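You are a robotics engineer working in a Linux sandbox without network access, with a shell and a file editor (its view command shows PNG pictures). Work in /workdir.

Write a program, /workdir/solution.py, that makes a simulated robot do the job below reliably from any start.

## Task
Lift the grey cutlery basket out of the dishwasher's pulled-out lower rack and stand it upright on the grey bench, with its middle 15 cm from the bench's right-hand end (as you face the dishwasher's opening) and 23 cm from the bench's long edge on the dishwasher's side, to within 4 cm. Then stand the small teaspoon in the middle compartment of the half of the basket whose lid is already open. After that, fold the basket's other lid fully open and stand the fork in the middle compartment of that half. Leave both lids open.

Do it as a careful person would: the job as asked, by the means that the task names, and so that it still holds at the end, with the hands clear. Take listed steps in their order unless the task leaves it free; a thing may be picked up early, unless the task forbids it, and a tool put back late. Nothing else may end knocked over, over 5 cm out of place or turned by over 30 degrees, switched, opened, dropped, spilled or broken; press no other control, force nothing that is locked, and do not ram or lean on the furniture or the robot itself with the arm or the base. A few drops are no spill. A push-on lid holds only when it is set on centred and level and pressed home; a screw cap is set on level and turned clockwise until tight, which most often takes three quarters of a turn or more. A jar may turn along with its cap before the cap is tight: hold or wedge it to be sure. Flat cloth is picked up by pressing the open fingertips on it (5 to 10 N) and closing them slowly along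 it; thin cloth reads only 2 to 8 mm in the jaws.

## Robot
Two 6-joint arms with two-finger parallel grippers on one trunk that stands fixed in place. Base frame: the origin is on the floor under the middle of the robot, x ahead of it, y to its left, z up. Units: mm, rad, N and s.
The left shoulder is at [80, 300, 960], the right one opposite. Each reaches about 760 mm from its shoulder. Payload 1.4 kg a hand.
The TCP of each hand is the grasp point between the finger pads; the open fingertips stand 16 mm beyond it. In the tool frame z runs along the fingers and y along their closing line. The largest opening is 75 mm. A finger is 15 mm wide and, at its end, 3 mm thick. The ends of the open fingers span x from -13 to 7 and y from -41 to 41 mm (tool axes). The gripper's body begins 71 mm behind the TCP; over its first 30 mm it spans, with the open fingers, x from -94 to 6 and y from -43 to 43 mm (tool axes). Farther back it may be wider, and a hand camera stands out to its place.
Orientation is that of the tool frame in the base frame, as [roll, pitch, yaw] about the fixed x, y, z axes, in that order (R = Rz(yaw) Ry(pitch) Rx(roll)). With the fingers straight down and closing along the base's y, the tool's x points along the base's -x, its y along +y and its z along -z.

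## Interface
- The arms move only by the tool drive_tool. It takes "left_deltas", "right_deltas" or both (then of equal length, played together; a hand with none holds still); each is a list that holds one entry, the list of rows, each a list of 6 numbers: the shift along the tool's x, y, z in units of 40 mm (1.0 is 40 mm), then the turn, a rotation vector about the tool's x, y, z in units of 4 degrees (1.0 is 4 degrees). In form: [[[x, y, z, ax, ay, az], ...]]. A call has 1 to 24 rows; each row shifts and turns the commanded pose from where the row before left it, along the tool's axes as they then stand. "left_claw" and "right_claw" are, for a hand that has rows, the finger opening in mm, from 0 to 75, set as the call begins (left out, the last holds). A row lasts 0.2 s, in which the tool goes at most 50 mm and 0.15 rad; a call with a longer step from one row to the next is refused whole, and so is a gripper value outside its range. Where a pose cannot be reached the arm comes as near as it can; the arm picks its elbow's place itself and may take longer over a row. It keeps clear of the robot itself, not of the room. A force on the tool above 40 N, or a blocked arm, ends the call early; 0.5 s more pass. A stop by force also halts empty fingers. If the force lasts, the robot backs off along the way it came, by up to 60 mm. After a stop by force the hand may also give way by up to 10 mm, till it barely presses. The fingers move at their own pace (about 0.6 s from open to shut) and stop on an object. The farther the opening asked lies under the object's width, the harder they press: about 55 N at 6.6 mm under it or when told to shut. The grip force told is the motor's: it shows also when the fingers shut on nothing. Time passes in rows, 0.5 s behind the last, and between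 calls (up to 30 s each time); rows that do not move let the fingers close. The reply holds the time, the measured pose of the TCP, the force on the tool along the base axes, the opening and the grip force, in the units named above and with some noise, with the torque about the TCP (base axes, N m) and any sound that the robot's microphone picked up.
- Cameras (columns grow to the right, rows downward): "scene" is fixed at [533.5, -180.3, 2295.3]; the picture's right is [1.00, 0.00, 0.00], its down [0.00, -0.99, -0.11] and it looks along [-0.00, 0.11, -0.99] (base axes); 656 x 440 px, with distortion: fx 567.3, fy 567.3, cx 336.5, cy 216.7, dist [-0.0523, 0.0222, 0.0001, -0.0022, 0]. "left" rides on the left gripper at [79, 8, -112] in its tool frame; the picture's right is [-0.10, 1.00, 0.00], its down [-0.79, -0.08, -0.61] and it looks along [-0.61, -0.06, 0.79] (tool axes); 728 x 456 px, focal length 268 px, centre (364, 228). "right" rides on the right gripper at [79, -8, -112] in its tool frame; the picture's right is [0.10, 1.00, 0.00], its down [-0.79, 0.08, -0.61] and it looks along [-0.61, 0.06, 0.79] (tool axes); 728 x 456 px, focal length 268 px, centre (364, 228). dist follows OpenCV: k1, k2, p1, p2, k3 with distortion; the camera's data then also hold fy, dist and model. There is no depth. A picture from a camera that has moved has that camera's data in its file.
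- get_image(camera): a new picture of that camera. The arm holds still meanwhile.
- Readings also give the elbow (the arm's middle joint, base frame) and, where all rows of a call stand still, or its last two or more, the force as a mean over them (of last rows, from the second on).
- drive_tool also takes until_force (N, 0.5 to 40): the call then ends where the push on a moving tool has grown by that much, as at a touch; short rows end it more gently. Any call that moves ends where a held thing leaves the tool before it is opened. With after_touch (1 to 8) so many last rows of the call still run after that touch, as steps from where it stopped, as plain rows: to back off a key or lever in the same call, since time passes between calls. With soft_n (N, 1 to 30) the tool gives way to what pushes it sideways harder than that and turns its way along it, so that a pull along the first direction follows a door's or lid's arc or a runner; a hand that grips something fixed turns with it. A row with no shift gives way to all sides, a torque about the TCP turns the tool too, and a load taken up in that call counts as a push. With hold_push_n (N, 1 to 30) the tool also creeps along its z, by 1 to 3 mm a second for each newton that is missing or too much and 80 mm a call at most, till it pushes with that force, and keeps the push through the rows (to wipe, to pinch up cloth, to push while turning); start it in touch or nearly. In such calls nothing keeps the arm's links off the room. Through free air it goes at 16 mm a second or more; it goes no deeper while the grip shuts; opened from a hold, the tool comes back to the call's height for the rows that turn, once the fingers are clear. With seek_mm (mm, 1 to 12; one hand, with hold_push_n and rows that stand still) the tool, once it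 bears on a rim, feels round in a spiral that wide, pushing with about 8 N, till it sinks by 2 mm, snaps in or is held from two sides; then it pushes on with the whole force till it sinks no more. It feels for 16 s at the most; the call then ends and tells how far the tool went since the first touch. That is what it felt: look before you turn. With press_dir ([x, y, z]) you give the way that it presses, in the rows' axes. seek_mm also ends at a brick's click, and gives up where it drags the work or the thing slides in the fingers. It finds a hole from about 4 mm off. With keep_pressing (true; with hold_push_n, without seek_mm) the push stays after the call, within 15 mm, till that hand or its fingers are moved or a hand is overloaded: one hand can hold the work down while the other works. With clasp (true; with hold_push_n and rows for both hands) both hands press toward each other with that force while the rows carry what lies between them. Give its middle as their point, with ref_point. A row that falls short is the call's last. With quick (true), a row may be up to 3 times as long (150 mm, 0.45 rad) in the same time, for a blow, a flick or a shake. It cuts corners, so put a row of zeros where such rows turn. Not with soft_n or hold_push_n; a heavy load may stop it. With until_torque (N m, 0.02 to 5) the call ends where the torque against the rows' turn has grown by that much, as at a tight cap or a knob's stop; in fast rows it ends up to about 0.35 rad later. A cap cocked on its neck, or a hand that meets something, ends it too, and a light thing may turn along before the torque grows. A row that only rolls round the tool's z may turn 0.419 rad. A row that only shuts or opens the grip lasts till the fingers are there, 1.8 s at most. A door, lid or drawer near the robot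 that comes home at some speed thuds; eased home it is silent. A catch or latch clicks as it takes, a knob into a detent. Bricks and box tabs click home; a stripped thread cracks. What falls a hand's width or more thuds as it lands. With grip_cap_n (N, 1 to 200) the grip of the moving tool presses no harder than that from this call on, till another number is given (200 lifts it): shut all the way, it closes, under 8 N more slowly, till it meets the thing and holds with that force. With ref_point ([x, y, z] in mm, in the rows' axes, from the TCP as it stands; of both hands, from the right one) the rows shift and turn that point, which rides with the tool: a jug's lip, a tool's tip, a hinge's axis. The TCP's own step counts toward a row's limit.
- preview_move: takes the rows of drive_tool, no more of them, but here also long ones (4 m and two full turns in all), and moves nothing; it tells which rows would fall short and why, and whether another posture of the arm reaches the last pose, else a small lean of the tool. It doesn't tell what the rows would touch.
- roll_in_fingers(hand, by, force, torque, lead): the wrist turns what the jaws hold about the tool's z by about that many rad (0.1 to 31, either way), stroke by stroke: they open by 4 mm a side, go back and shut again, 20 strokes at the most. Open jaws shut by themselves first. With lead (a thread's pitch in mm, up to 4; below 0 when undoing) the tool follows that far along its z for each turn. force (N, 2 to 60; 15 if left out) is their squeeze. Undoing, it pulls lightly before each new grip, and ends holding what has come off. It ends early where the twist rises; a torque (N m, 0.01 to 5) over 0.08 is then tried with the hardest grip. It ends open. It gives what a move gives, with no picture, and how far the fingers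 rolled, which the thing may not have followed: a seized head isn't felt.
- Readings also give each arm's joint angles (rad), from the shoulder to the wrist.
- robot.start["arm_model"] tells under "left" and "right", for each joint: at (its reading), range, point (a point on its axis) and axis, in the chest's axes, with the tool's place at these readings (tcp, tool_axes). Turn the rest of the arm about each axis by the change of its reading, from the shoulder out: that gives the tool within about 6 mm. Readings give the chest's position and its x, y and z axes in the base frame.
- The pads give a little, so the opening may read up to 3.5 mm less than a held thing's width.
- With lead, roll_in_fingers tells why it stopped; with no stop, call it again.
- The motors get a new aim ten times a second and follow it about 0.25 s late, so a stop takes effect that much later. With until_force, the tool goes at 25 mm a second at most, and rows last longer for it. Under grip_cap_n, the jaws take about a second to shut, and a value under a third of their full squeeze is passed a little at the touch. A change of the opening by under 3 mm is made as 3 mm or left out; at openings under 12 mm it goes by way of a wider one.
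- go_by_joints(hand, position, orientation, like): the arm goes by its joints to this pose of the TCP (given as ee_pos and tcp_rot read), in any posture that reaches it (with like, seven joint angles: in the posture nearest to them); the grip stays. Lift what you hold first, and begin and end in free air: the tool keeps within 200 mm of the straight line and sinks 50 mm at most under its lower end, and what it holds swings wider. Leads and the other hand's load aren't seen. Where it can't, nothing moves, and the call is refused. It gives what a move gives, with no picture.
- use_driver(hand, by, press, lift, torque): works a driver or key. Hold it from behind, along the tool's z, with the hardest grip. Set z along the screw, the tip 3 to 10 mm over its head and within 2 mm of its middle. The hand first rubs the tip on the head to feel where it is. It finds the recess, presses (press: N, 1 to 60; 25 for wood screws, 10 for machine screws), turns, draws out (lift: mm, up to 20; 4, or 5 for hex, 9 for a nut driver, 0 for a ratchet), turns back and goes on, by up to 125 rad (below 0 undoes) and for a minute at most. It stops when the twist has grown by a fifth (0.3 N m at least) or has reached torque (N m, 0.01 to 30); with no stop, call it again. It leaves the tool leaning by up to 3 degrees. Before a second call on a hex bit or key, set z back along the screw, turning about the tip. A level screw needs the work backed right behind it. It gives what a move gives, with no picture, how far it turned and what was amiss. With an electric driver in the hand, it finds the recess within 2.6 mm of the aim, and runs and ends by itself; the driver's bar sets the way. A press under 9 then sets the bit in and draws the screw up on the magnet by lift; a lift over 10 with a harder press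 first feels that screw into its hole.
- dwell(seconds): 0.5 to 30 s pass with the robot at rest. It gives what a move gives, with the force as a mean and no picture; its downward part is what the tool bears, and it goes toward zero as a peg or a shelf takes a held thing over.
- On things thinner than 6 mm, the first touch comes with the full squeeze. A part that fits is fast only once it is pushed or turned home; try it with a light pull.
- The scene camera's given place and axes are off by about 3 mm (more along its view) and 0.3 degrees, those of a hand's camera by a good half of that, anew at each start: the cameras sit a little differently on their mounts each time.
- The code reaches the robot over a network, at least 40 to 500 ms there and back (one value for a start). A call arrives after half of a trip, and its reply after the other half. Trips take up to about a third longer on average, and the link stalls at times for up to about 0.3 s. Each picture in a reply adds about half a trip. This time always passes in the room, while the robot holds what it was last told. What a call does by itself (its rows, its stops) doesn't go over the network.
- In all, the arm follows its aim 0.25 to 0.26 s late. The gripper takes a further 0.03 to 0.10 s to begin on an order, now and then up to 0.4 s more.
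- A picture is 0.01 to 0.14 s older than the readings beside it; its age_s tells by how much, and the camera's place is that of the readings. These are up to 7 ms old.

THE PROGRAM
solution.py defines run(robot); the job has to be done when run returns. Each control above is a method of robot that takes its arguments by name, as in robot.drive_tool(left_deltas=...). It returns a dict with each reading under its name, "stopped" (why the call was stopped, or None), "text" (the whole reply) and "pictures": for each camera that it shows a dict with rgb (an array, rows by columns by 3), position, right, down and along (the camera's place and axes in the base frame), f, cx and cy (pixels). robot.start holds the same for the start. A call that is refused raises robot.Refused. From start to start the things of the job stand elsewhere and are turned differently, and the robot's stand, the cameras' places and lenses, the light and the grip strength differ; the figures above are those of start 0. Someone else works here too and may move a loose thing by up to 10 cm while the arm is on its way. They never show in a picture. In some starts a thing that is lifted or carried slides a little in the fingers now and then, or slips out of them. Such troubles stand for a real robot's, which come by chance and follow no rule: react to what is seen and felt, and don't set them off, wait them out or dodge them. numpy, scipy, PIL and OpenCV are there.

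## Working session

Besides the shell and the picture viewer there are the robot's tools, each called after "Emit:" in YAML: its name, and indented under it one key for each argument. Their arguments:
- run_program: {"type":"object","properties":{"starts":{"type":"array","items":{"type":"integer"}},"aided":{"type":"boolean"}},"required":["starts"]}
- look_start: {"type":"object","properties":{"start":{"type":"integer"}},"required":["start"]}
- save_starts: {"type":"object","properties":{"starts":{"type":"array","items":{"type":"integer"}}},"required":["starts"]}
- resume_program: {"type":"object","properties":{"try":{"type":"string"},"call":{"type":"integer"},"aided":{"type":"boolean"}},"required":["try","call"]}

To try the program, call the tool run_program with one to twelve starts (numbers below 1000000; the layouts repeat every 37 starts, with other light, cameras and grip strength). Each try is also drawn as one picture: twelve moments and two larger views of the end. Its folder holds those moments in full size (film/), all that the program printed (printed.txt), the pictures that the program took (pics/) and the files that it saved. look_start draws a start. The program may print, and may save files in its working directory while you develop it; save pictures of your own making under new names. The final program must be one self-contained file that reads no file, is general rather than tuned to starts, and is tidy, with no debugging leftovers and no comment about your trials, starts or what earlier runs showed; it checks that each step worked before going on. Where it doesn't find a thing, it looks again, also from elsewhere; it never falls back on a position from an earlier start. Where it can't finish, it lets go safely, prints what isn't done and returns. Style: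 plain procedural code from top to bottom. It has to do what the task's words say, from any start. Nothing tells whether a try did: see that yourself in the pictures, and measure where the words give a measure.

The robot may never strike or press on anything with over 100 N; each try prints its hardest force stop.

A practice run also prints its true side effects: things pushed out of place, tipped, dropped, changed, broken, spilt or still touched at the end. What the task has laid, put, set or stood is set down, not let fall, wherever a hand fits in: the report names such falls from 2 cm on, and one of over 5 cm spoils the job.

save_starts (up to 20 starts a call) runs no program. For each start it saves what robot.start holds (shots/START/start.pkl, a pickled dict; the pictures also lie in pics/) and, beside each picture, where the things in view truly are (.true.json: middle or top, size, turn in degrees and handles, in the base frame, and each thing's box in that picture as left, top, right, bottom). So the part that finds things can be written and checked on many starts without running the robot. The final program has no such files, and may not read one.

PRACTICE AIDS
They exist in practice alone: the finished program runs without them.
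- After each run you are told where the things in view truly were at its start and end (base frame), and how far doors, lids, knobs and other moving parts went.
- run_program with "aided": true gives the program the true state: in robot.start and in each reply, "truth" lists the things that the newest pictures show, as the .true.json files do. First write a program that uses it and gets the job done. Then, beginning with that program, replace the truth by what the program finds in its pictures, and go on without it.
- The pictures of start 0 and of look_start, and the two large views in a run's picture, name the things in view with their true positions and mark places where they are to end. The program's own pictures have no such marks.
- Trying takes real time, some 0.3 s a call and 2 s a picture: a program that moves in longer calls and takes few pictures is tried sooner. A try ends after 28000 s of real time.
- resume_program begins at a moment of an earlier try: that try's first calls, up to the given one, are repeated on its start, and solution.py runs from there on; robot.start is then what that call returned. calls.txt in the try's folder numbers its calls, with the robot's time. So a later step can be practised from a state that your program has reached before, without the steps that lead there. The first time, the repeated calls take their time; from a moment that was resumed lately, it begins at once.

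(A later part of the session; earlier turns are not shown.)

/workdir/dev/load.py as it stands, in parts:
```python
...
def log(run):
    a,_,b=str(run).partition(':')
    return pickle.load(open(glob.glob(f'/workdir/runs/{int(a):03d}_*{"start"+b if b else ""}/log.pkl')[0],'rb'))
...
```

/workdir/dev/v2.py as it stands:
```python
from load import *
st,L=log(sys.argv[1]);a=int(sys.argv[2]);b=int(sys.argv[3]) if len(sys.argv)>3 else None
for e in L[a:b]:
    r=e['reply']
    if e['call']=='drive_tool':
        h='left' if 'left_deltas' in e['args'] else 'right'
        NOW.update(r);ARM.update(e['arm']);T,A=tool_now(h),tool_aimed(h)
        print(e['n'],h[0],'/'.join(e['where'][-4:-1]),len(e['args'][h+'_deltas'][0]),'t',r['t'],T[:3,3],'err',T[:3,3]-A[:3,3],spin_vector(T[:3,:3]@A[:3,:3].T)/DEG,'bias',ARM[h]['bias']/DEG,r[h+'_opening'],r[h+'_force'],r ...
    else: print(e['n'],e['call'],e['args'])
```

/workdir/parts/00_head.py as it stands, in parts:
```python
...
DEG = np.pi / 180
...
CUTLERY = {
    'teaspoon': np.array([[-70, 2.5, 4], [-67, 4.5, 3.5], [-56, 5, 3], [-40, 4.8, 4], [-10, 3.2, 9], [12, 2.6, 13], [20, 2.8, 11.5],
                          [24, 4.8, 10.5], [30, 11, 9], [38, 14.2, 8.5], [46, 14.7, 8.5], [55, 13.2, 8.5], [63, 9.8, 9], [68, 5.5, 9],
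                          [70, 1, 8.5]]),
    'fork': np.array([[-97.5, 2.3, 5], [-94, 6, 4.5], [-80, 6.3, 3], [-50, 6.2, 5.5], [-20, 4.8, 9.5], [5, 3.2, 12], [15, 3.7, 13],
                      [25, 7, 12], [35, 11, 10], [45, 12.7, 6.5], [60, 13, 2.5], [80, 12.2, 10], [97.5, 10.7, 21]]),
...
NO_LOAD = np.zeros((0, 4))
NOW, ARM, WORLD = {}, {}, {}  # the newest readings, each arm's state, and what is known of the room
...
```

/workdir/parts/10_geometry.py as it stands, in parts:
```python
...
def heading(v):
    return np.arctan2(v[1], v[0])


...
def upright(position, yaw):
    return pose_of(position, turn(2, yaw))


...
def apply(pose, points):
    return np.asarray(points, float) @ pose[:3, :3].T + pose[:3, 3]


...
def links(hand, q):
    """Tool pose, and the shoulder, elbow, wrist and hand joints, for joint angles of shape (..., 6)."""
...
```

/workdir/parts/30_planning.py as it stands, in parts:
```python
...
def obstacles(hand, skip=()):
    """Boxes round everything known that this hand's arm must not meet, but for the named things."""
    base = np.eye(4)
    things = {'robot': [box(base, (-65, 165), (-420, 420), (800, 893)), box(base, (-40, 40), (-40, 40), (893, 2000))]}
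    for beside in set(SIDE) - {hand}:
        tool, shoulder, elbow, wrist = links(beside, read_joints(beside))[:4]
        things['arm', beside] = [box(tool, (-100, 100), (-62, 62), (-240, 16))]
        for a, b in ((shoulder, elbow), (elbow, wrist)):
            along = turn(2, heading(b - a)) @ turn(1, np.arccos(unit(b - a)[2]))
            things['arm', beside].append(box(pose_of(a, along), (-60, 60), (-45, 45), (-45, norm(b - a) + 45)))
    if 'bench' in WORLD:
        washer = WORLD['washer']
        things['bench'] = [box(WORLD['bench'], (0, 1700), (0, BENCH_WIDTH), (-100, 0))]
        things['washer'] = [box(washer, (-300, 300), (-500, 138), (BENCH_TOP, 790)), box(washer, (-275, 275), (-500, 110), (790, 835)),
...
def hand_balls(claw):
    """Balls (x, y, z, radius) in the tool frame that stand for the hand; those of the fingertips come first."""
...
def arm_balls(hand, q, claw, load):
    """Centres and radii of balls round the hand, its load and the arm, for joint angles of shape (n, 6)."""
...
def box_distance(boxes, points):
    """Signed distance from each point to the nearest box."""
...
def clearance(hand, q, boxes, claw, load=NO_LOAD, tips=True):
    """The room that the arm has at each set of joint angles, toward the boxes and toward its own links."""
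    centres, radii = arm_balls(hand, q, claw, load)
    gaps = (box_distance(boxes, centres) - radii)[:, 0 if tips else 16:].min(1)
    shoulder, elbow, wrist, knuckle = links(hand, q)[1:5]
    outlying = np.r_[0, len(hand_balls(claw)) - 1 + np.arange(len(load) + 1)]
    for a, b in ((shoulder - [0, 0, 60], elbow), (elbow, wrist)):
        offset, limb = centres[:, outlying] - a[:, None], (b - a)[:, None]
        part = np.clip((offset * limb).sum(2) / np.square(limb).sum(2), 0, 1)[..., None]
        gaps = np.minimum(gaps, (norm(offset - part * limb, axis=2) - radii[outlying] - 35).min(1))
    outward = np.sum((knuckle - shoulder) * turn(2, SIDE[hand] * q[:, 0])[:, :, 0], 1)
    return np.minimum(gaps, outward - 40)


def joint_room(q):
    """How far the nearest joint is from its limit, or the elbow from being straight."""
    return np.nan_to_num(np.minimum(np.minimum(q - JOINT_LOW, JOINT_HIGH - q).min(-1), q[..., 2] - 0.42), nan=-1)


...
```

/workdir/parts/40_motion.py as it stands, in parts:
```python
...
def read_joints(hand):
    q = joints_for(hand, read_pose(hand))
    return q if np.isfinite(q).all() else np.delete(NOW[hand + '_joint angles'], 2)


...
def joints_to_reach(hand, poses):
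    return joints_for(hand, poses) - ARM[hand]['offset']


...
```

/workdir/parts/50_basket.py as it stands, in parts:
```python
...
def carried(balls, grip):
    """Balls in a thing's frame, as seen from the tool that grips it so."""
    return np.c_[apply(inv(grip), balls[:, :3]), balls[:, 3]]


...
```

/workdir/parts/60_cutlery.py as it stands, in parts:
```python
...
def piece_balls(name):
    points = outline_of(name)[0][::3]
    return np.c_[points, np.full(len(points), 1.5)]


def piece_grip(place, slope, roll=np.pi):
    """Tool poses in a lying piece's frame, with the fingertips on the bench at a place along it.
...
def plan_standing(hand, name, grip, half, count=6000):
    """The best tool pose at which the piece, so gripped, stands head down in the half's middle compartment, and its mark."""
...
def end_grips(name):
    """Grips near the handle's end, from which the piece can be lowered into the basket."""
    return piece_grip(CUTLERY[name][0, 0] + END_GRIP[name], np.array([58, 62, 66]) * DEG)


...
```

View /workdir/view/a.png

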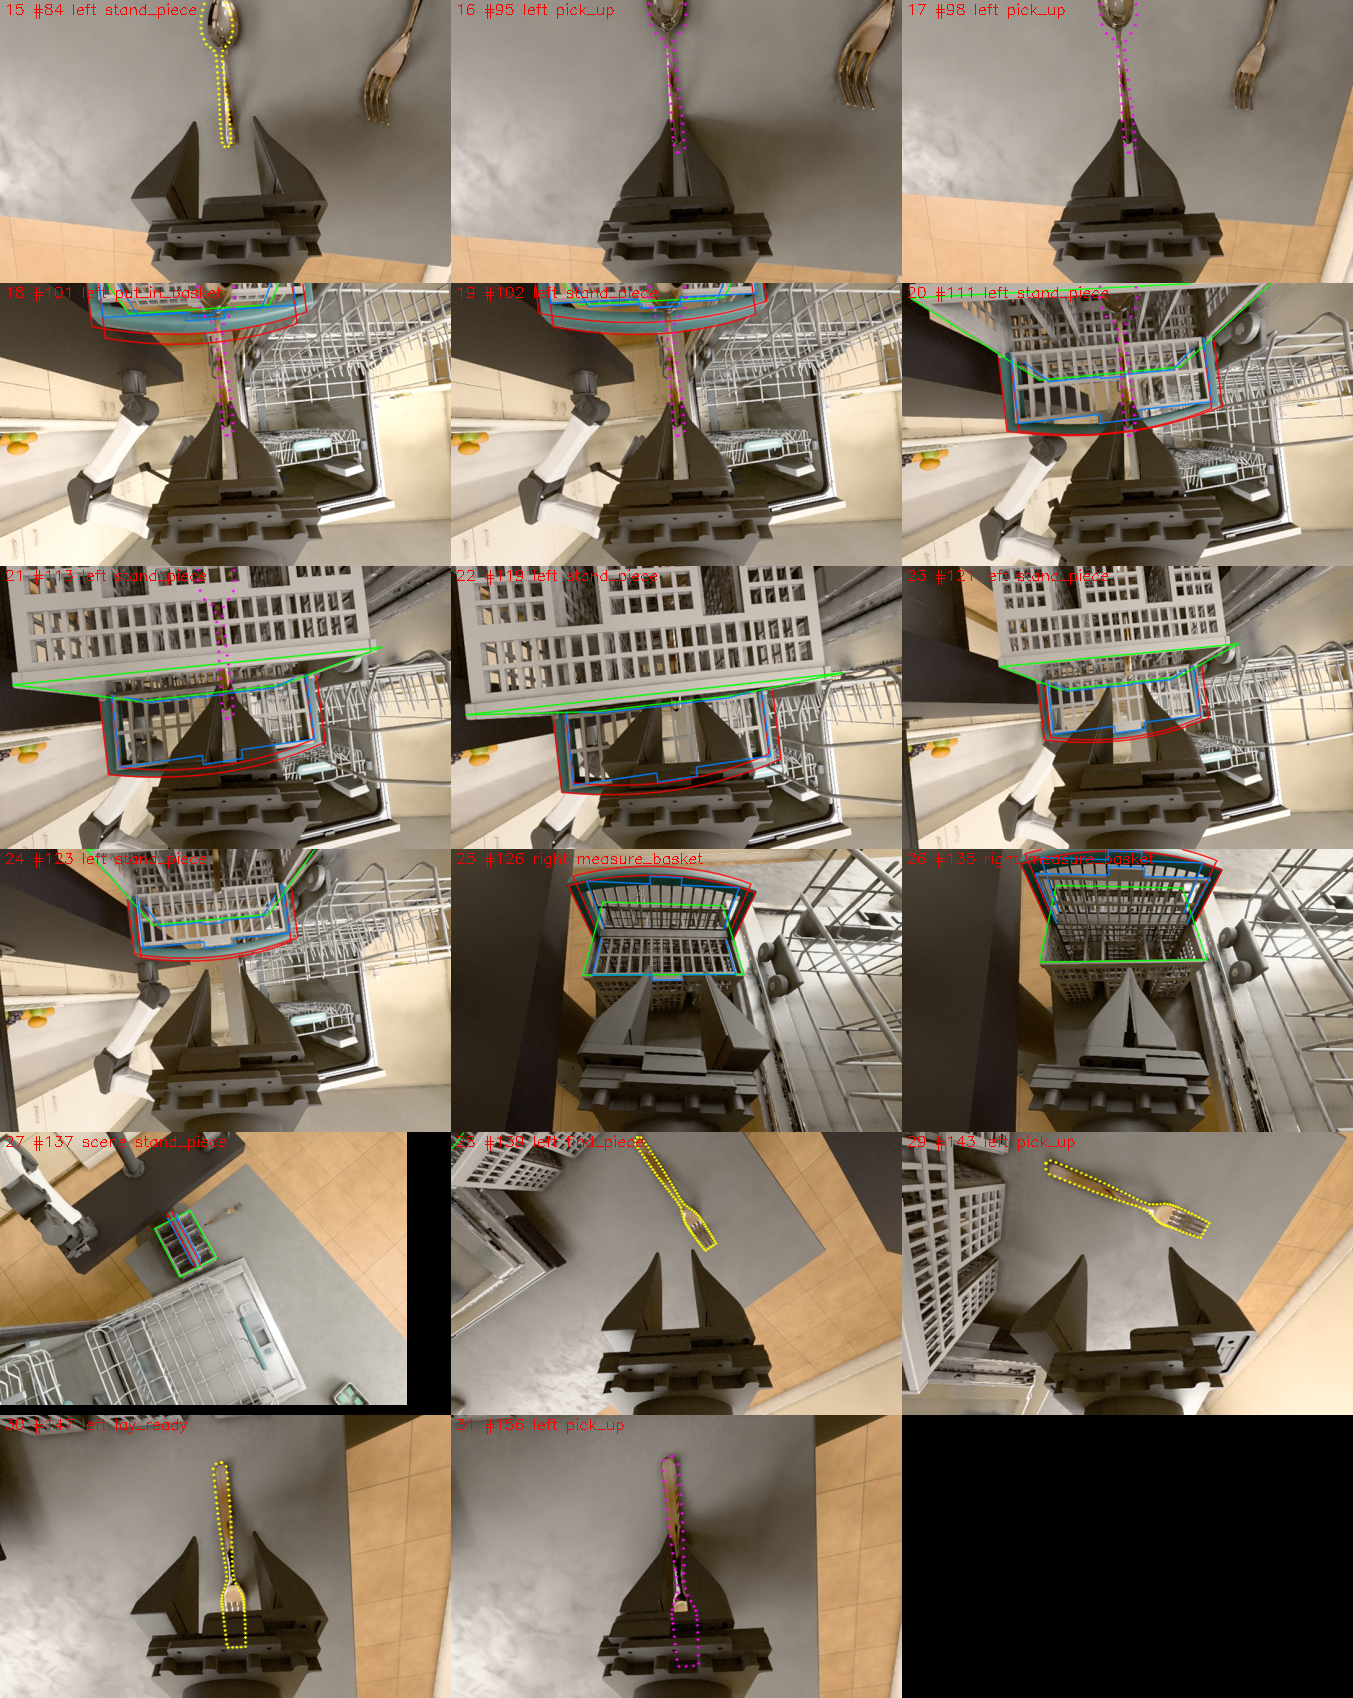

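View /workdir/runs/013_start21/film.png

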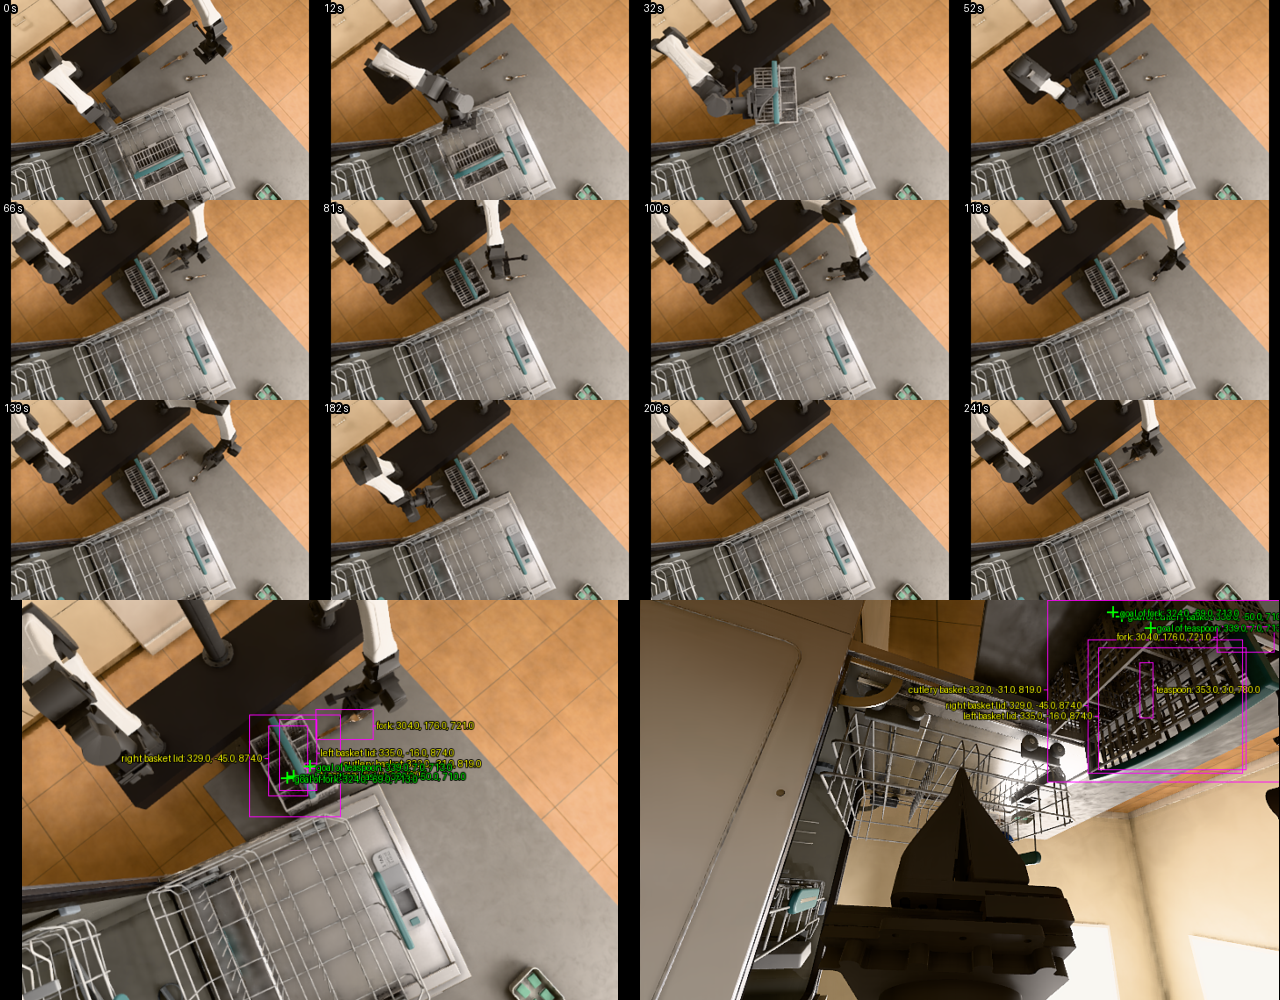

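```bash
cd /workdir; python3 dev/v2.py 13 99 158 | cut -c1-210; cat > dev/t28.py <<'E'
from load import *
st,L=log(13)
def state(k):
    e=L[k];WORLD.clear();WORLD.update(e['world']);ARM.update(e['arm']);NOW.update(e['now'])
for k,h,n,half in ((99,'left','teaspoon',-1),(138,'right','fork',1)):
  state(k)
  for sl in (54,58,62,66,70):
    for eg in ((16,22) if n=='teaspoon' else (25,42)):
      g=piece_grip(CUTLERY[n][0,0]+eg,np.array(sl*DEG));t=time.time()
      P,m=plan_standing(h,n,g,half);X=inv(WORLD['basket'])@P@inv(g)
      print(n,sl,eg,round(m,1),'foot',apply(X,CUTLERY[n][-1]*[1,0,1]),'axis',X[:3,0]*57,'toolz',(inv(WORLD['basket'])@P)[:3,2]*57,'q',joints_to_reach(h,P)/DEG,round(time.time()-t,1))
E
python3 dev/t28.py
```

```text
100 l stand_piece/put_in_basket/travel 8 t 153.3 [ 349.    11.6 1023.6] err [1.1 0.  0.1] [0.4 0.  0.3] bias [ 0.  -0.5 -0.3  0.3  0.   0. ] 7.8 [1.2, 0.7, -1.3]  
101 get_image {'camera': 'left'}
102 get_image {'camera': 'left'}
103 l stand_piece/put_in_basket/glide 4 t 155.4 [355.5  20.6 987.8] err [ 0.2 -0.5  3.9] [ 0.1 -0.2  0.2] bias [ 0.  -0.5 -0.3  0.3  0.   0. ] 7.8 [0.9, -0.4, 1.7]  
104 l put_in_basket/glide/settle 1 t 156.1 [356.   20.8 985.3] err [ 0.6 -0.3  1.4] [ 0.  -0.3 -0.1] bias [-0.1 -0.3  0.3 -0.2 -0.3 -0.2] 7.8 [-0.1, -1.1, 2.4]  
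105 l put_in_basket/glide/settle 1 t 157.0 [354.3  21.6 983.2] err [-1.   0.6 -0.7] [-0.2  0.3  0.1] bias [-0.2 -0.3  0.6 -0.4 -0.4 -0. ] 7.8 [3.2, -1.4, 0.8]  
106 l put_in_basket/glide/settle 1 t 157.8 [354.8  21.7 981.3] err [-0.6  0.6 -2.7] [ 0.2  0.4 -0.1] bias [-0.1 -0.1  0.2 -0.1 -0.1 -0.2] 7.8 [0.2, 0.3, -1.3]  
107 l put_in_basket/glide/settle 1 t 158.6 [355.3  20.5 982. ] err [-0.1 -0.6 -1.9] [0.3 0.2 0.2] bias [-0.  -0.4  0.1 -0.3 -0.1 -0.1] 7.8 [-2.7, 2.5, -3.7]  
108 l stand_piece/put_in_basket/glide 7 t 160.6 [354.9  20.9 915.8] err [-0.5 -0.2  1.9] [-0.1 -0.4  0.3] bias [-0.  -0.4  0.1 -0.3 -0.1 -0.1] 7.8 [0.6, 0.1, 1.2]  
109 l put_in_basket/glide/settle 1 t 161.3 [354.6  21.8 912.1] err [-0.8  0.7 -1.8] [ 0.   0.1 -0.1] bias [-0.2  0.1 -0.3  0.2 -0.4 -0.4] 7.8 [-5.1, 1.2, -1.3]  
110 l put_in_basket/glide/settle 1 t 162.1 [355.3  20.9 913.6] err [-0.1 -0.2 -0.3] [0.1 0.3 0. ] bias [-0.1  0.1 -0.6  0.3 -0.3 -0.3] 7.8 [-4.1, 2.0, -2.1]  
111 get_image {'camera': 'left'}
112 l stand_piece/put_in_basket/glide 8 t 164.4 [358.1  19.6 855.7] err [ 2.7 -1.5  3.8] [0.  0.1 0.1] bias [-0.1  0.1 -0.6  0.3 -0.3 -0.3] 7.8 [2.1, 0.2, 0.9]  
113 get_image {'camera': 'left'}
114 l put_in_basket/sink_to_touch/glide 1 t 165.3 [358.4  19.7 851.3] err [ 3.  -1.3  3.4] [0.  0.1 0.1] bias [-0.1  0.1 -0.6  0.3 -0.3 -0.3] 7.8 [0.5, -0.8, 4.2]  
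115 l put_in_basket/sink_to_touch/glide 1 t 166.1 [358.2  20.1 846.2] err [ 2.8 -1.   2.3] [0.1 0.3 0.1] bias [-0.1  0.1 -0.6  0.3 -0.3 -0.3] 7.8 [0.2, -0.4, 1.8]  
116 l put_in_basket/sink_to_touch/glide 1 t 166.9 [358.2  20.  843.3] err [ 2.8 -1.   3.4] [0.  0.1 0.1] bias [-0.1  0.1 -0.6  0.3 -0.3 -0.3] 7.8 [0.3, 0.0, 2.7]  
117 l put_in_basket/sink_to_touch/glide 1 t 167.7 [359.4  18.5 842.9] err [ 4.  -2.6  7. ] [-0.4 -0.4  0.1] bias [-0.1  0.1 -0.6  0.3 -0.3 -0.3] 7.8 [0.3, 0.5, 3.2]  
118 l put_in_basket/let_go/set_claw 3 t 169.0 [357.8  19.2 838.3] err [ 2.4 -1.9  2.4] [-0.1  0.2  0. ] bias [-0.1  0.1 -0.6  0.3 -0.3 -0.3] 27.9 [0.5, 0.5, 2.1]  
119 get_image {'camera': 'left'}
120 l stand_piece/put_in_basket/glide 7 t 171.3 [355.9  74.4 878.3] err [ 0.7 -0.5 -0.4] [ 0.3 -0.   0. ] bias [-0.1  0.1 -0.6  0.3 -0.3 -0.3] 27.9 [-0.2, -1.8, -3.1]  
121 get_image {'camera': 'left'}
122 l stand_piece/put_in_basket/glide 5 t 173.2 [356.5  75.  969.1] err [ 1.2 -0.1  0.3] [ 0.2 -0.4  0. ] bias [-0.1  0.1 -0.6  0.3 -0.3 -0.3] 27.9 [-0.8, -0.8, -2.5]  
123 get_image {'camera': 'left'}
124 l open_lid/park/travel 15 t 177.1 [ 209.7  297.5 1072.3] err [ 0.5 -1.2  1.6] [-0.2 -0.2 -0.1] bias [-0.1  0.1 -0.6  0.3 -0.3 -0.3] 27.9 [1.2, -3.3, 0.7]  
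125 r measure_basket/look_from/travel 22 t 182.3 [ 306.1 -177.   916.7] err [ 0.1 -1.4 -2.9] [-0.6  0.6  0. ] bias [-0.   0.2 -0.1  0.3  0.2  0. ] 45.4 [0.3, -0.4, 2.6]  
126 get_image {'camera': 'right'}
127 r open_lid/set_claw 3 t 184.7 [ 304.9 -175.2  914.4] err [-1.2 -1.  -4. ] [-0.2  1.1  0. ] bias [-0.   0.2 -0.1  0.3  0.2  0. ] 0.0 [-0.4, 0.8, -1.0]  
128 r open_lid/travel 8 t 187.1 [ 301.6 -159.8  820.6] err [-0.1 -1.3 -3.7] [-0.4  0.5  0. ] bias [-0.   0.2 -0.1  0.3  0.2  0. ] 0.0 [0.2, -1.6, 2.2]  
129 r open_lid/travel/settle 1 t 187.8 [ 301.1 -158.5  823. ] err [-0.7  0.  -1.3] [-0.2  0.2 -0.3] bias [ 0.2 -0.4  0.4 -0.9 -0.2  0.9] 0.0 [1.4, -2.0, -3.2]  
130 r open_lid/glide 4 t 189.2 [ 306.8 -132.2  828.4] err [-0.3 -0.1  2.3] [0.6 0.  0.1] bias [ 0.2 -0.4  0.4 -0.9 -0.2  0.9] 0.0 [0.2, -2.4, -1.3]  
131 r open_lid/glide/settle 1 t 190.0 [ 306.8 -131.6  826. ] err [-0.2  0.5 -0.2] [-0.1  0.4  0.2] bias [ 0.3 -0.3  0.3 -0.6  0.3  0.6] 0.0 [-0.2, -1.9, 3.7]  
132 r open_lid/glide 24 t 195.4 [319.  -61.3 920.3] err [-1.9 -0.2 -0.4] [ 0.  -0.1  0. ] bias [ 0.3 -0.3  0.3 -0.6  0.3  0.6] 0.0 [-2.5, -1.3, 1.0]  
133 r open_lid/glide 5 t 197.0 [ 308.9 -108.3  922. ] err [-2.4  0.3 -3.4] [-0.3  0.3 -0. ] bias [ 0.3 -0.3  0.3 -0.6  0.3  0.6] 0.0 [-0.4, 1.6, -3.9]  
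134 r measure_basket/look_from/travel 10 t 199.8 [ 294.1 -180.8  902.4] err [-1.   0.8 -2.8] [-0.7  0.2 -0. ] bias [ 0.3 -0.3  0.3 -0.6  0.3  0.6] 0.0 [3.2, -3.5, -3.1]  
135 get_image {'camera': 'right'}
136 r look_from_above/park/travel 22 t 205.8 [ 189.2 -301.8 1077. ] err [ 1.4 -0.5 -2.8] [-0.2 -0.4 -0.2] bias [ 0.3 -0.3  0.3 -0.6  0.3  0.6] 0.0 [0.8, -2.1, -2.3]  
137 get_image {'camera': 'scene'}
138 l find_piece/look_from/travel 12 t 213.8 [349.4 227.7 881. ] err [2.2 1.2 3.5] [-0.3 -0.2 -0. ] bias [-0.1  0.1 -0.6  0.3 -0.3 -0.3] 27.9 [-3.8, 1.6, 0.9]  
139 get_image {'camera': 'left'}
140 l stand_piece/park/travel 12 t 218.7 [ 210.8  297.5 1074.1] err [ 1.6 -1.2  3.4] [-0.1 -0.5 -0.2] bias [-0.1  0.1 -0.6  0.3 -0.3 -0.3] 27.9 [1.0, -1.2, 2.4]  
141 l lay_ready/pick_up/set_claw 3 t 220.3 [ 209.6  298.  1073.8] err [ 0.3 -0.8  3. ] [ 0.1 -0.5 -0.1] bias [-0.1  0.1 -0.6  0.3 -0.3 -0.3] 75.0 [0.2, 1.4, 1.0]  
142 l pick_up/look_from/travel 17 t 224.3 [357.5 174.  808.5] err [ 1.5 -0.5  3.6] [-0.2 -0.1 -0. ] bias [-0.1  0.1 -0.6  0.3 -0.3 -0.3] 75.0 [-6.1, 4.2, 0.7]  
143 get_image {'camera': 'left'}
144 l lay_ready/pick_up/travel 13 t 229.3 [313.2 165.4 776.6] err [ 1.8 -1.  -0.1] [-0.1 -0.  -0.4] bias [-0.1  0.1 -0.6  0.3 -0.3 -0.3] 50.0 [4.5, -0.3, -2.3]  
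145 l lay_ready/pick_up/glide 2 t 230.3 [314.5 165.1 757.4] err [ 3.1 -1.3  1.6] [-0.2 -0.2  0.2] bias [-0.1  0.1 -0.6  0.3 -0.3 -0.3] 50.0 [-1.2, 0.0, 3.9]  
146 l pick_up/glide/settle 1 t 231.1 [311.7 166.  755.4] err [ 0.4 -0.4 -0.3] [-0.  -0.  -0.2] bias [-0.2  0.1 -0.1  0.1 -0.1 -0.6] 50.0 [0.3, -0.8, 1.3]  
147 get_image {'camera': 'left'}
148 l lay_ready/pick_up/glide 1 t 232.1 [309.7 165.5 748.8] err [ 0.8 -0.8 -0.3] [-0.  -0.1 -0.5] bias [-0.2  0.1 -0.1  0.1 -0.1 -0.6] 50.0 [-1.8, 0.3, 3.6]  
149 l pick_up/sink_to_touch/glide 1 t 232.9 [309.5 165.5 745.1] err [ 0.6 -0.7  0. ] [-0.  -0.1 -0.5] bias [-0.2  0.1 -0.1  0.1 -0.1 -0.6] 50.0 [0.7, -0.2, 0.5]  
150 l pick_up/sink_to_touch/glide 1 t 233.7 [309.5 165.5 741.1] err [ 0.5 -0.8  0. ] [-0.  -0.1 -0.5] bias [-0.2  0.1 -0.1  0.1 -0.1 -0.6] 50.0 [0.2, 0.0, 2.0]  
151 l pick_up/sink_to_touch/glide 1 t 234.4 [308.2 166.1 737.2] err [-0.7 -0.2  0.1] [-0.   0.2 -0.4] bias [-0.2  0.1 -0.1  0.1 -0.1 -0.6] 50.0 [-1.5, -0.1, 1.3]  
152 l pick_up/sink_to_touch/glide 1 t 235.2 [308.6 165.8 733.3] err [-0.3 -0.5  0.2] [-0.1  0.1 -0.5] bias [-0.2  0.1 -0.1  0.1 -0.1 -0.6] 50.0 [-0.3, -0.6, 2.1]  
153 l pick_up/sink_to_touch/glide 1 t 236.0 [308.5 165.8 732.3] err [-0.4 -0.5  3.2] [-0.1  0.1 -0.5] bias [-0.2  0.1 -0.1  0.1 -0.1 -0.6] 49.8 [-2.3, 1.3, 7.4]  
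154 l pick_up/sink_to_touch/glide 1 t 236.8 [308.6 164.9 732.3] err [-0.3 -1.4  7.2] [-0.5  0.4 -0.3] bias [-0.2  0.1 -0.1  0.1 -0.1 -0.6] 49.7 [-3.6, 1.3, 9.4]  
155 l lay_ready/pick_up/set_claw 3 t 238.3 [310.1 164.7 732.2] err [ 1.2 -1.5  7.1] [-1.2  0.2 -0.3] bias [-0.2  0.1 -0.1  0.1 -0.1 -0.6] 7.8 [-2.1, 2.4, 8.5]  
156 get_image {'camera': 'left'}
157 l lay_ready/pick_up/glide 7 t 240.9 [308.9 167.1 804.9] err [-0.   0.9 -0.2] [-0.2  0.3 -0.1] bias [-0.2  0.1 -0.1  0.1 -0.1 -0.6] 0.0 [0.0, 0.0, 0.4] stopped in row 7 (left hand): the held thing left the t
teaspoon 54 16 7.3 foot [-49.1   9.2  15.7] axis [ -4.3  -6.  -56.5] toolz [ 39.5  14.8 -38.4] q [ 34.1  22.2 117.1   9.4  58.1 -28.3] 0.2
teaspoon 54 22 6.5 foot [-36.4   8.3  16.9] axis [  1.1  -1.5 -57. ] toolz [ 46.2   6.2 -32.8] q [ 30.4  24.8 117.5  10.6  43.8 -44.4] 0.2
teaspoon 58 16 7.7 foot [-36.4   8.3  16.9] axis [  1.1  -1.5 -57. ] toolz [ 48.3   6.7 -29.5] q [ 29.1  24.3 119.9   5.8  40.2 -42.9] 0.2
teaspoon 58 22 6.0 foot [-47.    9.8  15.4] axis [ -7.6  -3.4 -56.4] toolz [ 43.2   5.9 -36.7] q [ 33.   26.6 112.5  16.3  48.9 -43.7] 0.2
teaspoon 62 16 6.9 foot [-58.2   9.9  14.7] axis [-10.1   1.5 -56.1] toolz [ 44.3   8.1 -35. ] q [ 33.   22.2 119.7   9.4  48.7 -45.9] 0.2
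teaspoon 62 22 5.9 foot [-58.2   9.9  14.7] axis [-10.1   1.5 -56.1] toolz [ 44.3   8.1 -35. ] q [ 32.8  23.  120.3   8.2  48.6 -46.1] 0.2
teaspoon 66 16 7.8 foot [-58.2   9.9  14.7] axis [-10.1   1.5 -56.1] toolz [ 46.6   8.3 -31.8] q [ 31.6  22.6 122.4   3.7  44.9 -44.9] 0.2
teaspoon 66 22 5.0 foot [-47.    9.8  15.4] axis [ -7.6  -3.4 -56.4] toolz [ 47.8   6.9 -30.3] q [ 30.5  26.8 118.5   4.   41.9 -40.9] 0.2
teaspoon 70 16 5.4 foot [-48.6   8.   15.5] axis [ -7.2   7.8 -56. ] toolz [ 50.   12.2 -24.6] q [ 31.7  20.6 135.7 -20.2  42.4 -40.2] 0.2
teaspoon 70 22 2.9 foot [-52.5   8.8   8.6] axis [-10.    3.5 -56. ] toolz [ 48.5  -7.5 -29. ] q [ 29.   33.9 106.9  30.   32.3 -72.6] 0.1
fork 54 25 11.0 foot [53.  -9.7  7.4] axis [-10.6  -1.  -56. ] toolz [-50.9  -8.2 -24.3] q [ 12.   -5.6 146.7   6.   28.1 -60.1] 0.2
fork 54 42 11.1 foot [54.7 -7.8  8.5] axis [ -2.3  -2.2 -56.9] toolz [-47.4  -1.3 -31.6] q [ 21.3  -5.2 147.   -4.8  44.  -40.1] 0.2
fork 58 25 10.2 foot [53.  -9.7  7.4] axis [-10.6  -1.  -56. ] toolz [-52.4  -8.6 -20.7] q [ 10.3  -4.3 148.8   0.9  23.8 -59.2] 0.2
fork 58 42 11.8 foot [54.7 -7.8  8.5] axis [ -2.3  -2.2 -56.9] toolz [-49.5  -1.2 -28.2] q [ 19.7  -4.8 150.2 -11.5  40.4 -38.6] 0.2
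fork 62 25 11.1 foot [54.7 -7.8  8.5] axis [ -2.3  -2.2 -56.9] toolz [-51.4  -1.  -24.7] q [ 17.9  -7.3 151.3 -13.6  36.8 -36.7] 0.2
fork 62 42 12.6 foot [54.7 -7.8  8.5] axis [ -2.3  -2.2 -56.9] toolz [-51.4  -1.  -24.7] q [ 18.1  -3.8 153.3 -19.3  36.9 -36.5] 0.2
fork 66 25 12.1 foot [54.7 -7.8  8.5] axis [ -2.3  -2.2 -56.9] toolz [-53.   -0.9 -21.1] q [ 16.5  -6.1 154.5 -22.4  33.4 -33.9] 0.2
fork 66 42 12.4 foot [54.7 -7.8  8.5] axis [ -2.3  -2.2 -56.9] toolz [-53.   -0.9 -21.1] q [ 16.7  -2.1 156.4 -28.4  33.6 -33.7] 0.2
fork 70 25 12.6 foot [54.7 -7.8  8.5] axis [ -2.3  -2.2 -56.9] toolz [-54.3  -0.8 -17.3] q [ 15.1  -3.9 157.8 -32.8  30.3 -30.1] 0.2
fork 70 42 12.6 foot [39.6 -1.   9.4] axis [-15.4  -4.3 -54.7] toolz [-56.8  -2.7  -4.1] q [  5.2  21.5 163.1 -82.8  13.9 -12.8] 0.2
```

```bash
cd /workdir; cat >> dev/load.py <<'E'
def limits(hand,P,boxes,claw,load=NO_LOAD,n=4):
    q=joints_to_reach(hand,P)[None];c,r=arm_balls(hand,q,claw,load);nh=len(hand_balls(claw));out=[]
    G=np.array([box_distance((boxes[0][k:k+1],boxes[1][k:k+1]),c)[0]-r for k in range(len(boxes[0]))])
    for k in np.argsort(G.min(1))[:n]:
        b=G[k].argmin();nm='hand%s'%hand_balls(claw)[b].round() if b<nh else 'load' if b<nh+len(load) else 'limb%d'%(b-nh-len(load))
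        out.append('%.0f %s~box%s'%(G[k,b],nm,(2*boxes[1][k]).round()))
    return ' | '.join(out)+' joints %.0f'%(joint_room(q)[0]/DEG)
def state(L,k):
    e=L[k];WORLD.clear();WORLD.update(e['world']);ARM.update(e['arm']);NOW.update(e['now'])
E
cat > dev/t28.py <<'E'
from load import *
st,L=log(13)
for k,h,n,half in ((99,'left','teaspoon',-1),(138,'right','fork',1)):
    state(L,k);g=end_grips(n)[1];B=WORLD['basket']
    for dx,dy,da in ((0,0,0),(10,0,0),(0,-15,0),(0,0,-6),(0,0,6),(0,0,12)):
      WORLD['basket']=upright(B[:3,3]+[dx,dy,0],heading(B[:,0])+da*DEG)
      P,m=plan_standing(h,n,g,half,20000);X=inv(WORLD['basket'])@P@inv(g)
      print(n,dx,dy,da,round(m,1),'foot',apply(X,CUTLERY[n][-1]*[1,0,1]),'axis',X[:3,0]*57,'toolz',(inv(WORLD['basket'])@P)[:3,2]*57,'q',joints_to_reach(h,P)/DEG)
      print('    ',limits(h,P,obstacles(h,('bench',)),20,carried(piece_balls(n),g),5))
E
python3 dev/t28.py
```

```text
teaspoon 0 0 0 5.7 foot [-56.1  10.    8.1] axis [-11.4   0.7 -55.9] toolz [ 43.9  -1.6 -36.3] q [ 32.2  30.3 108.1  26.1  43.8 -60. ]
     6 load~box[162.  85.  90.] | 7 hand[  5.  27. -35.   2.]~box[  5. 226. 128.] | 8 load~box[ 70. 198.   6.] | 10 hand[-72. -12. -45.   2.]~box[ 9. 40.  6.] | 11 load~box[ 26. 226.  11.] joints 42
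teaspoon 10 0 0 5.3 foot [-56.1  10.    8.1] axis [-11.4   0.7 -55.9] toolz [ 43.9  -1.6 -36.3] q [ 31.4  31.9 105.3  27.9  43.5 -61.1]
     5 load~box[162.  85.  90.] | 6 hand[  5.  27. -35.   2.]~box[  5. 226. 128.] | 9 load~box[ 70. 198.   6.] | 10 hand[-72. -12. -45.   2.]~box[ 9. 40.  6.] | 11 load~box[ 26. 226.  11.] joints 41
teaspoon 0 -15 0 5.8 foot [-56.1  10.    8.1] axis [-11.4   0.7 -55.9] toolz [ 43.9  -1.6 -36.3] q [ 34.1  31.4 106.5  24.6  44.5 -57.4]
     6 load~box[162.  85.  90.] | 6 hand[  5.  27. -35.   2.]~box[  5. 226. 128.] | 9 load~box[ 70. 198.   6.] | 10 hand[-72. -12. -45.   2.]~box[ 9. 40.  6.] | 11 load~box[ 26. 226.  11.] joints 43
teaspoon 0 0 -6 4.1 foot [-56.1  10.    8.1] axis [-11.4   0.7 -55.9] toolz [ 43.9  -1.6 -36.3] q [ 31.7  34.1 101.2  35.9  41.8 -69.2]
     4 load~box[162.  85.  90.] | 7 hand[  5.  27. -35.   2.]~box[  5. 226. 128.] | 9 load~box[ 70. 198.   6.] | 11 load~box[ 26. 226.  11.] | 11 hand[-72. -12. -45.   2.]~box[ 9. 40.  6.] joints 40
teaspoon 0 0 6 6.2 foot [-56.1  10.    8.1] axis [-11.4   0.7 -55.9] toolz [ 43.9  -1.6 -36.3] q [ 33.   26.9 114.2  17.   46.6 -51.2]
     6 hand[  5.  27. -35.   2.]~box[  5. 226. 128.] | 7 load~box[162.  85.  90.] | 8 load~box[ 70. 198.   6.] | 9 hand[-72. -12. -45.   2.]~box[ 9. 40.  6.] | 10 hand[-91.  33. -55.   2.]~box[20. 55. 20.] joints 45
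teaspoon 0 0 12 6.8 foot [-49.    8.3  11.1] axis [ -8.1  -3.9 -56.3] toolz [ 45.4 -10.3 -32.9] q [ 30.1  30.4 109.6  22.2  39.7 -52.1]
     7 hand[  5.  27. -35.   2.]~box[  5. 226. 128.] | 8 load~box[162.  85.  90.] | 9 load~box[ 70. 198.   6.] | 11 load~box[ 26. 226.  11.] | 11 hand[-91.  33. -55.   2.]~box[20. 55. 20.] joints 38
fork 0 0 0 12.9 foot [46.5 -5.6  7.5] axis [-12.2  -3.2 -55.6] toolz [-54.8  -4.3 -15.2] q [  8.9   3.  156.4 -29.5  21.3 -40.4]
     13 load~box[  5. 226. 128.] | 13 load~box[162.  85.  90.] | 14 load~box[162.  85.  90.] | 30 load~box[  6. 226. 120.] | 44 load~box[ 70. 198.   6.] joints 19
fork 10 0 0 13.0 foot [46.5 -5.6  7.5] axis [-12.2  -3.2 -55.6] toolz [-54.8  -4.3 -15.2] q [  8.5   4.8 154.  -28.2  21.  -41.1]
     13 load~box[  5. 226. 128.] | 13 load~box[162.  85.  90.] | 14 load~box[162.  85.  90.] | 30 load~box[  6. 226. 120.] | 44 load~box[ 70. 198.   6.] joints 19
fork 0 -15 0 12.8 foot [57.1 -8.6 10. ] axis [ -5.4  -1.  -56.7] toolz [-52.    7.8 -22.1] q [ 14.1 -10.  163.5 -31.6  39.5 -27.9]
     13 load~box[162.  85.  90.] | 13 load~box[162.  85.  90.] | 16 load~box[  5. 226. 128.] | 34 load~box[  6. 226. 120.] | 36 hand[-8. 12. 14.  2.]~box[ 70. 198.   6.] joints 12
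fork 0 0 -6 12.0 foot [46.5 -5.6  7.5] axis [-12.2  -3.2 -55.6] toolz [-54.8  -4.3 -15.2] q [ 10.9   0.3 164.1 -45.3  27.5 -28.5]
     12 load~box[162.  85.  90.] | 12 load~box[  5. 226. 128.] | 15 load~box[162.  85.  90.] | 30 load~box[  6. 226. 120.] | 44 load~box[ 70. 198.   6.] joints 11
fork 0 0 6 12.6 foot [57.1 -8.6 10. ] axis [ -5.4  -1.  -56.7] toolz [-52.    7.8 -22.1] q [ 15.   -4.9 157.6 -26.9  35.5 -33. ]
     13 load~box[162.  85.  90.] | 13 load~box[162.  85.  90.] | 16 load~box[  5. 226. 128.] | 35 load~box[  6. 226. 120.] | 35 hand[-8. 12. 14.  2.]~box[ 70. 198.   6.] joints 17
fork 0 0 12 11.9 foot [57.8 -9.4  9.4] axis [ -0.    1.6 -57. ] toolz [-49.8   8.2 -26.5] q [ 19.   -4.1 151.  -13.6  37.8 -43.1]
     12 load~box[162.  85.  90.] | 13 load~box[162.  85.  90.] | 20 load~box[  5. 226. 128.] | 20 hand[-8. 12. 14.  2.]~box[ 70. 198.   6.] | 22 load~box[ 9. 40.  6.] joints 24
```

```bash
cd /workdir; python3 - <<'E'
s=open('parts/30_planning.py').read()
s=s.replace('''links."""
    centres, radii = arm_balls(hand, q, claw, load)''','''links."""
    q = q + ARM[hand]['offset']
    centres, radii = arm_balls(hand, q, claw, load)''')
s=s.replace("links(beside, read_joints(beside))[:4]","links(beside, read_joints(beside) + ARM[beside]['offset'])[:4]")
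open('parts/30_planning.py','w').write(s)
s=open('dev/load.py').read()
s=s.replace("c,r=arm_balls(hand,q,claw,load)","c,r=arm_balls(hand,q+ARM[hand]['offset'],claw,load)")
open('dev/load.py','w').write(s)
E
python3 dev/t28.py | grep -A1 " 0 0 0"; python3 - <<'E'
import cv2,numpy as np,json
a=[cv2.resize(cv2.imread(f'/workdir/shots/{s}/pics/000_scene.png'),None,fx=1.3,fy=1.3) for s in (22,23)]
cv2.imwrite('/workdir/view/a.png',np.hstack(a))
for s in (22,23):
    for t in json.load(open(f'/workdir/shots/{s}/pics/000_scene.true.json'))['things']: print(s,t['name'],t.get('centre',t.get('top')),t.get('yaw'))
E
```

```text
teaspoon 0 0 0 11.5 foot [-59.8   0.2  10. ] axis [-10.2   1.4 -56.1] toolz [ 42.7  15.1 -34.6] q [ 35.3  19.2 129.2  -4.6  55.6 -35.9]
     12 hand[ -8. -12.  14.   2.]~box[ 70. 198.   6.] | 12 hand[  5.  21. -15.   2.]~box[  5. 226. 128.] | 12 load~box[162.  85.  90.] | 13 load~box[162.  85.  90.] | 14 hand[ -8. -12.  14.   2.]~box[ 26. 226.  11.] joints 46
--
fork 0 0 0 12.0 foot [59.1 -4.1  7.9] axis [ -1.4   0.4 -57. ] toolz [-46.8  20.2 -25.5] q [ 28.4 -12.9 166.  -38.8  65.5 -12.7]
     12 load~box[162.  85.  90.] | 12 load~box[  5. 226. 128.] | 13 load~box[162.  85.  90.] | 23 hand[-8. 12. 14.  2.]~box[ 70. 198.   6.] | 26 load~box[ 9. 40.  6.] joints 9
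22 cutlery basket [361.0, -695.0, 946.0] 120.0
22 loading bench [803.0, -682.0, 710.0] 135.0
22 teaspoon [562.0, -62.0, 717.0] 178.0
22 right basket lid [336.0, -653.0, 965.0] None
22 fork [373.0, -83.0, 721.0] 131.0
22 left basket lid [368.0, -707.0, 1001.0] None
22 steel dishwasher lower rack [331.0, -744.0, 880.0] None
22 steel dishwasher door [354.0, -731.0, 764.0] None
22 steel dishwasher tablet cover [552.0, -584.0, 814.0] None
23 cutlery basket [361.0, -695.0, 946.0] 120.0
23 loading bench [803.0, -682.0, 710.0] 135.0
23 teaspoon [547.0, -156.0, 717.0] -123.0
23 right basket lid [336.0, -653.0, 965.0] None
23 fork [419.0, 12.0, 721.0] 76.0
23 left basket lid [368.0, -707.0, 1001.0] None
23 steel dishwasher lower rack [331.0, -744.0, 880.0] None
23 steel dishwasher door [354.0, -731.0, 764.0] None
23 steel dishwasher tablet cover [552.0, -584.0, 814.0] None
```

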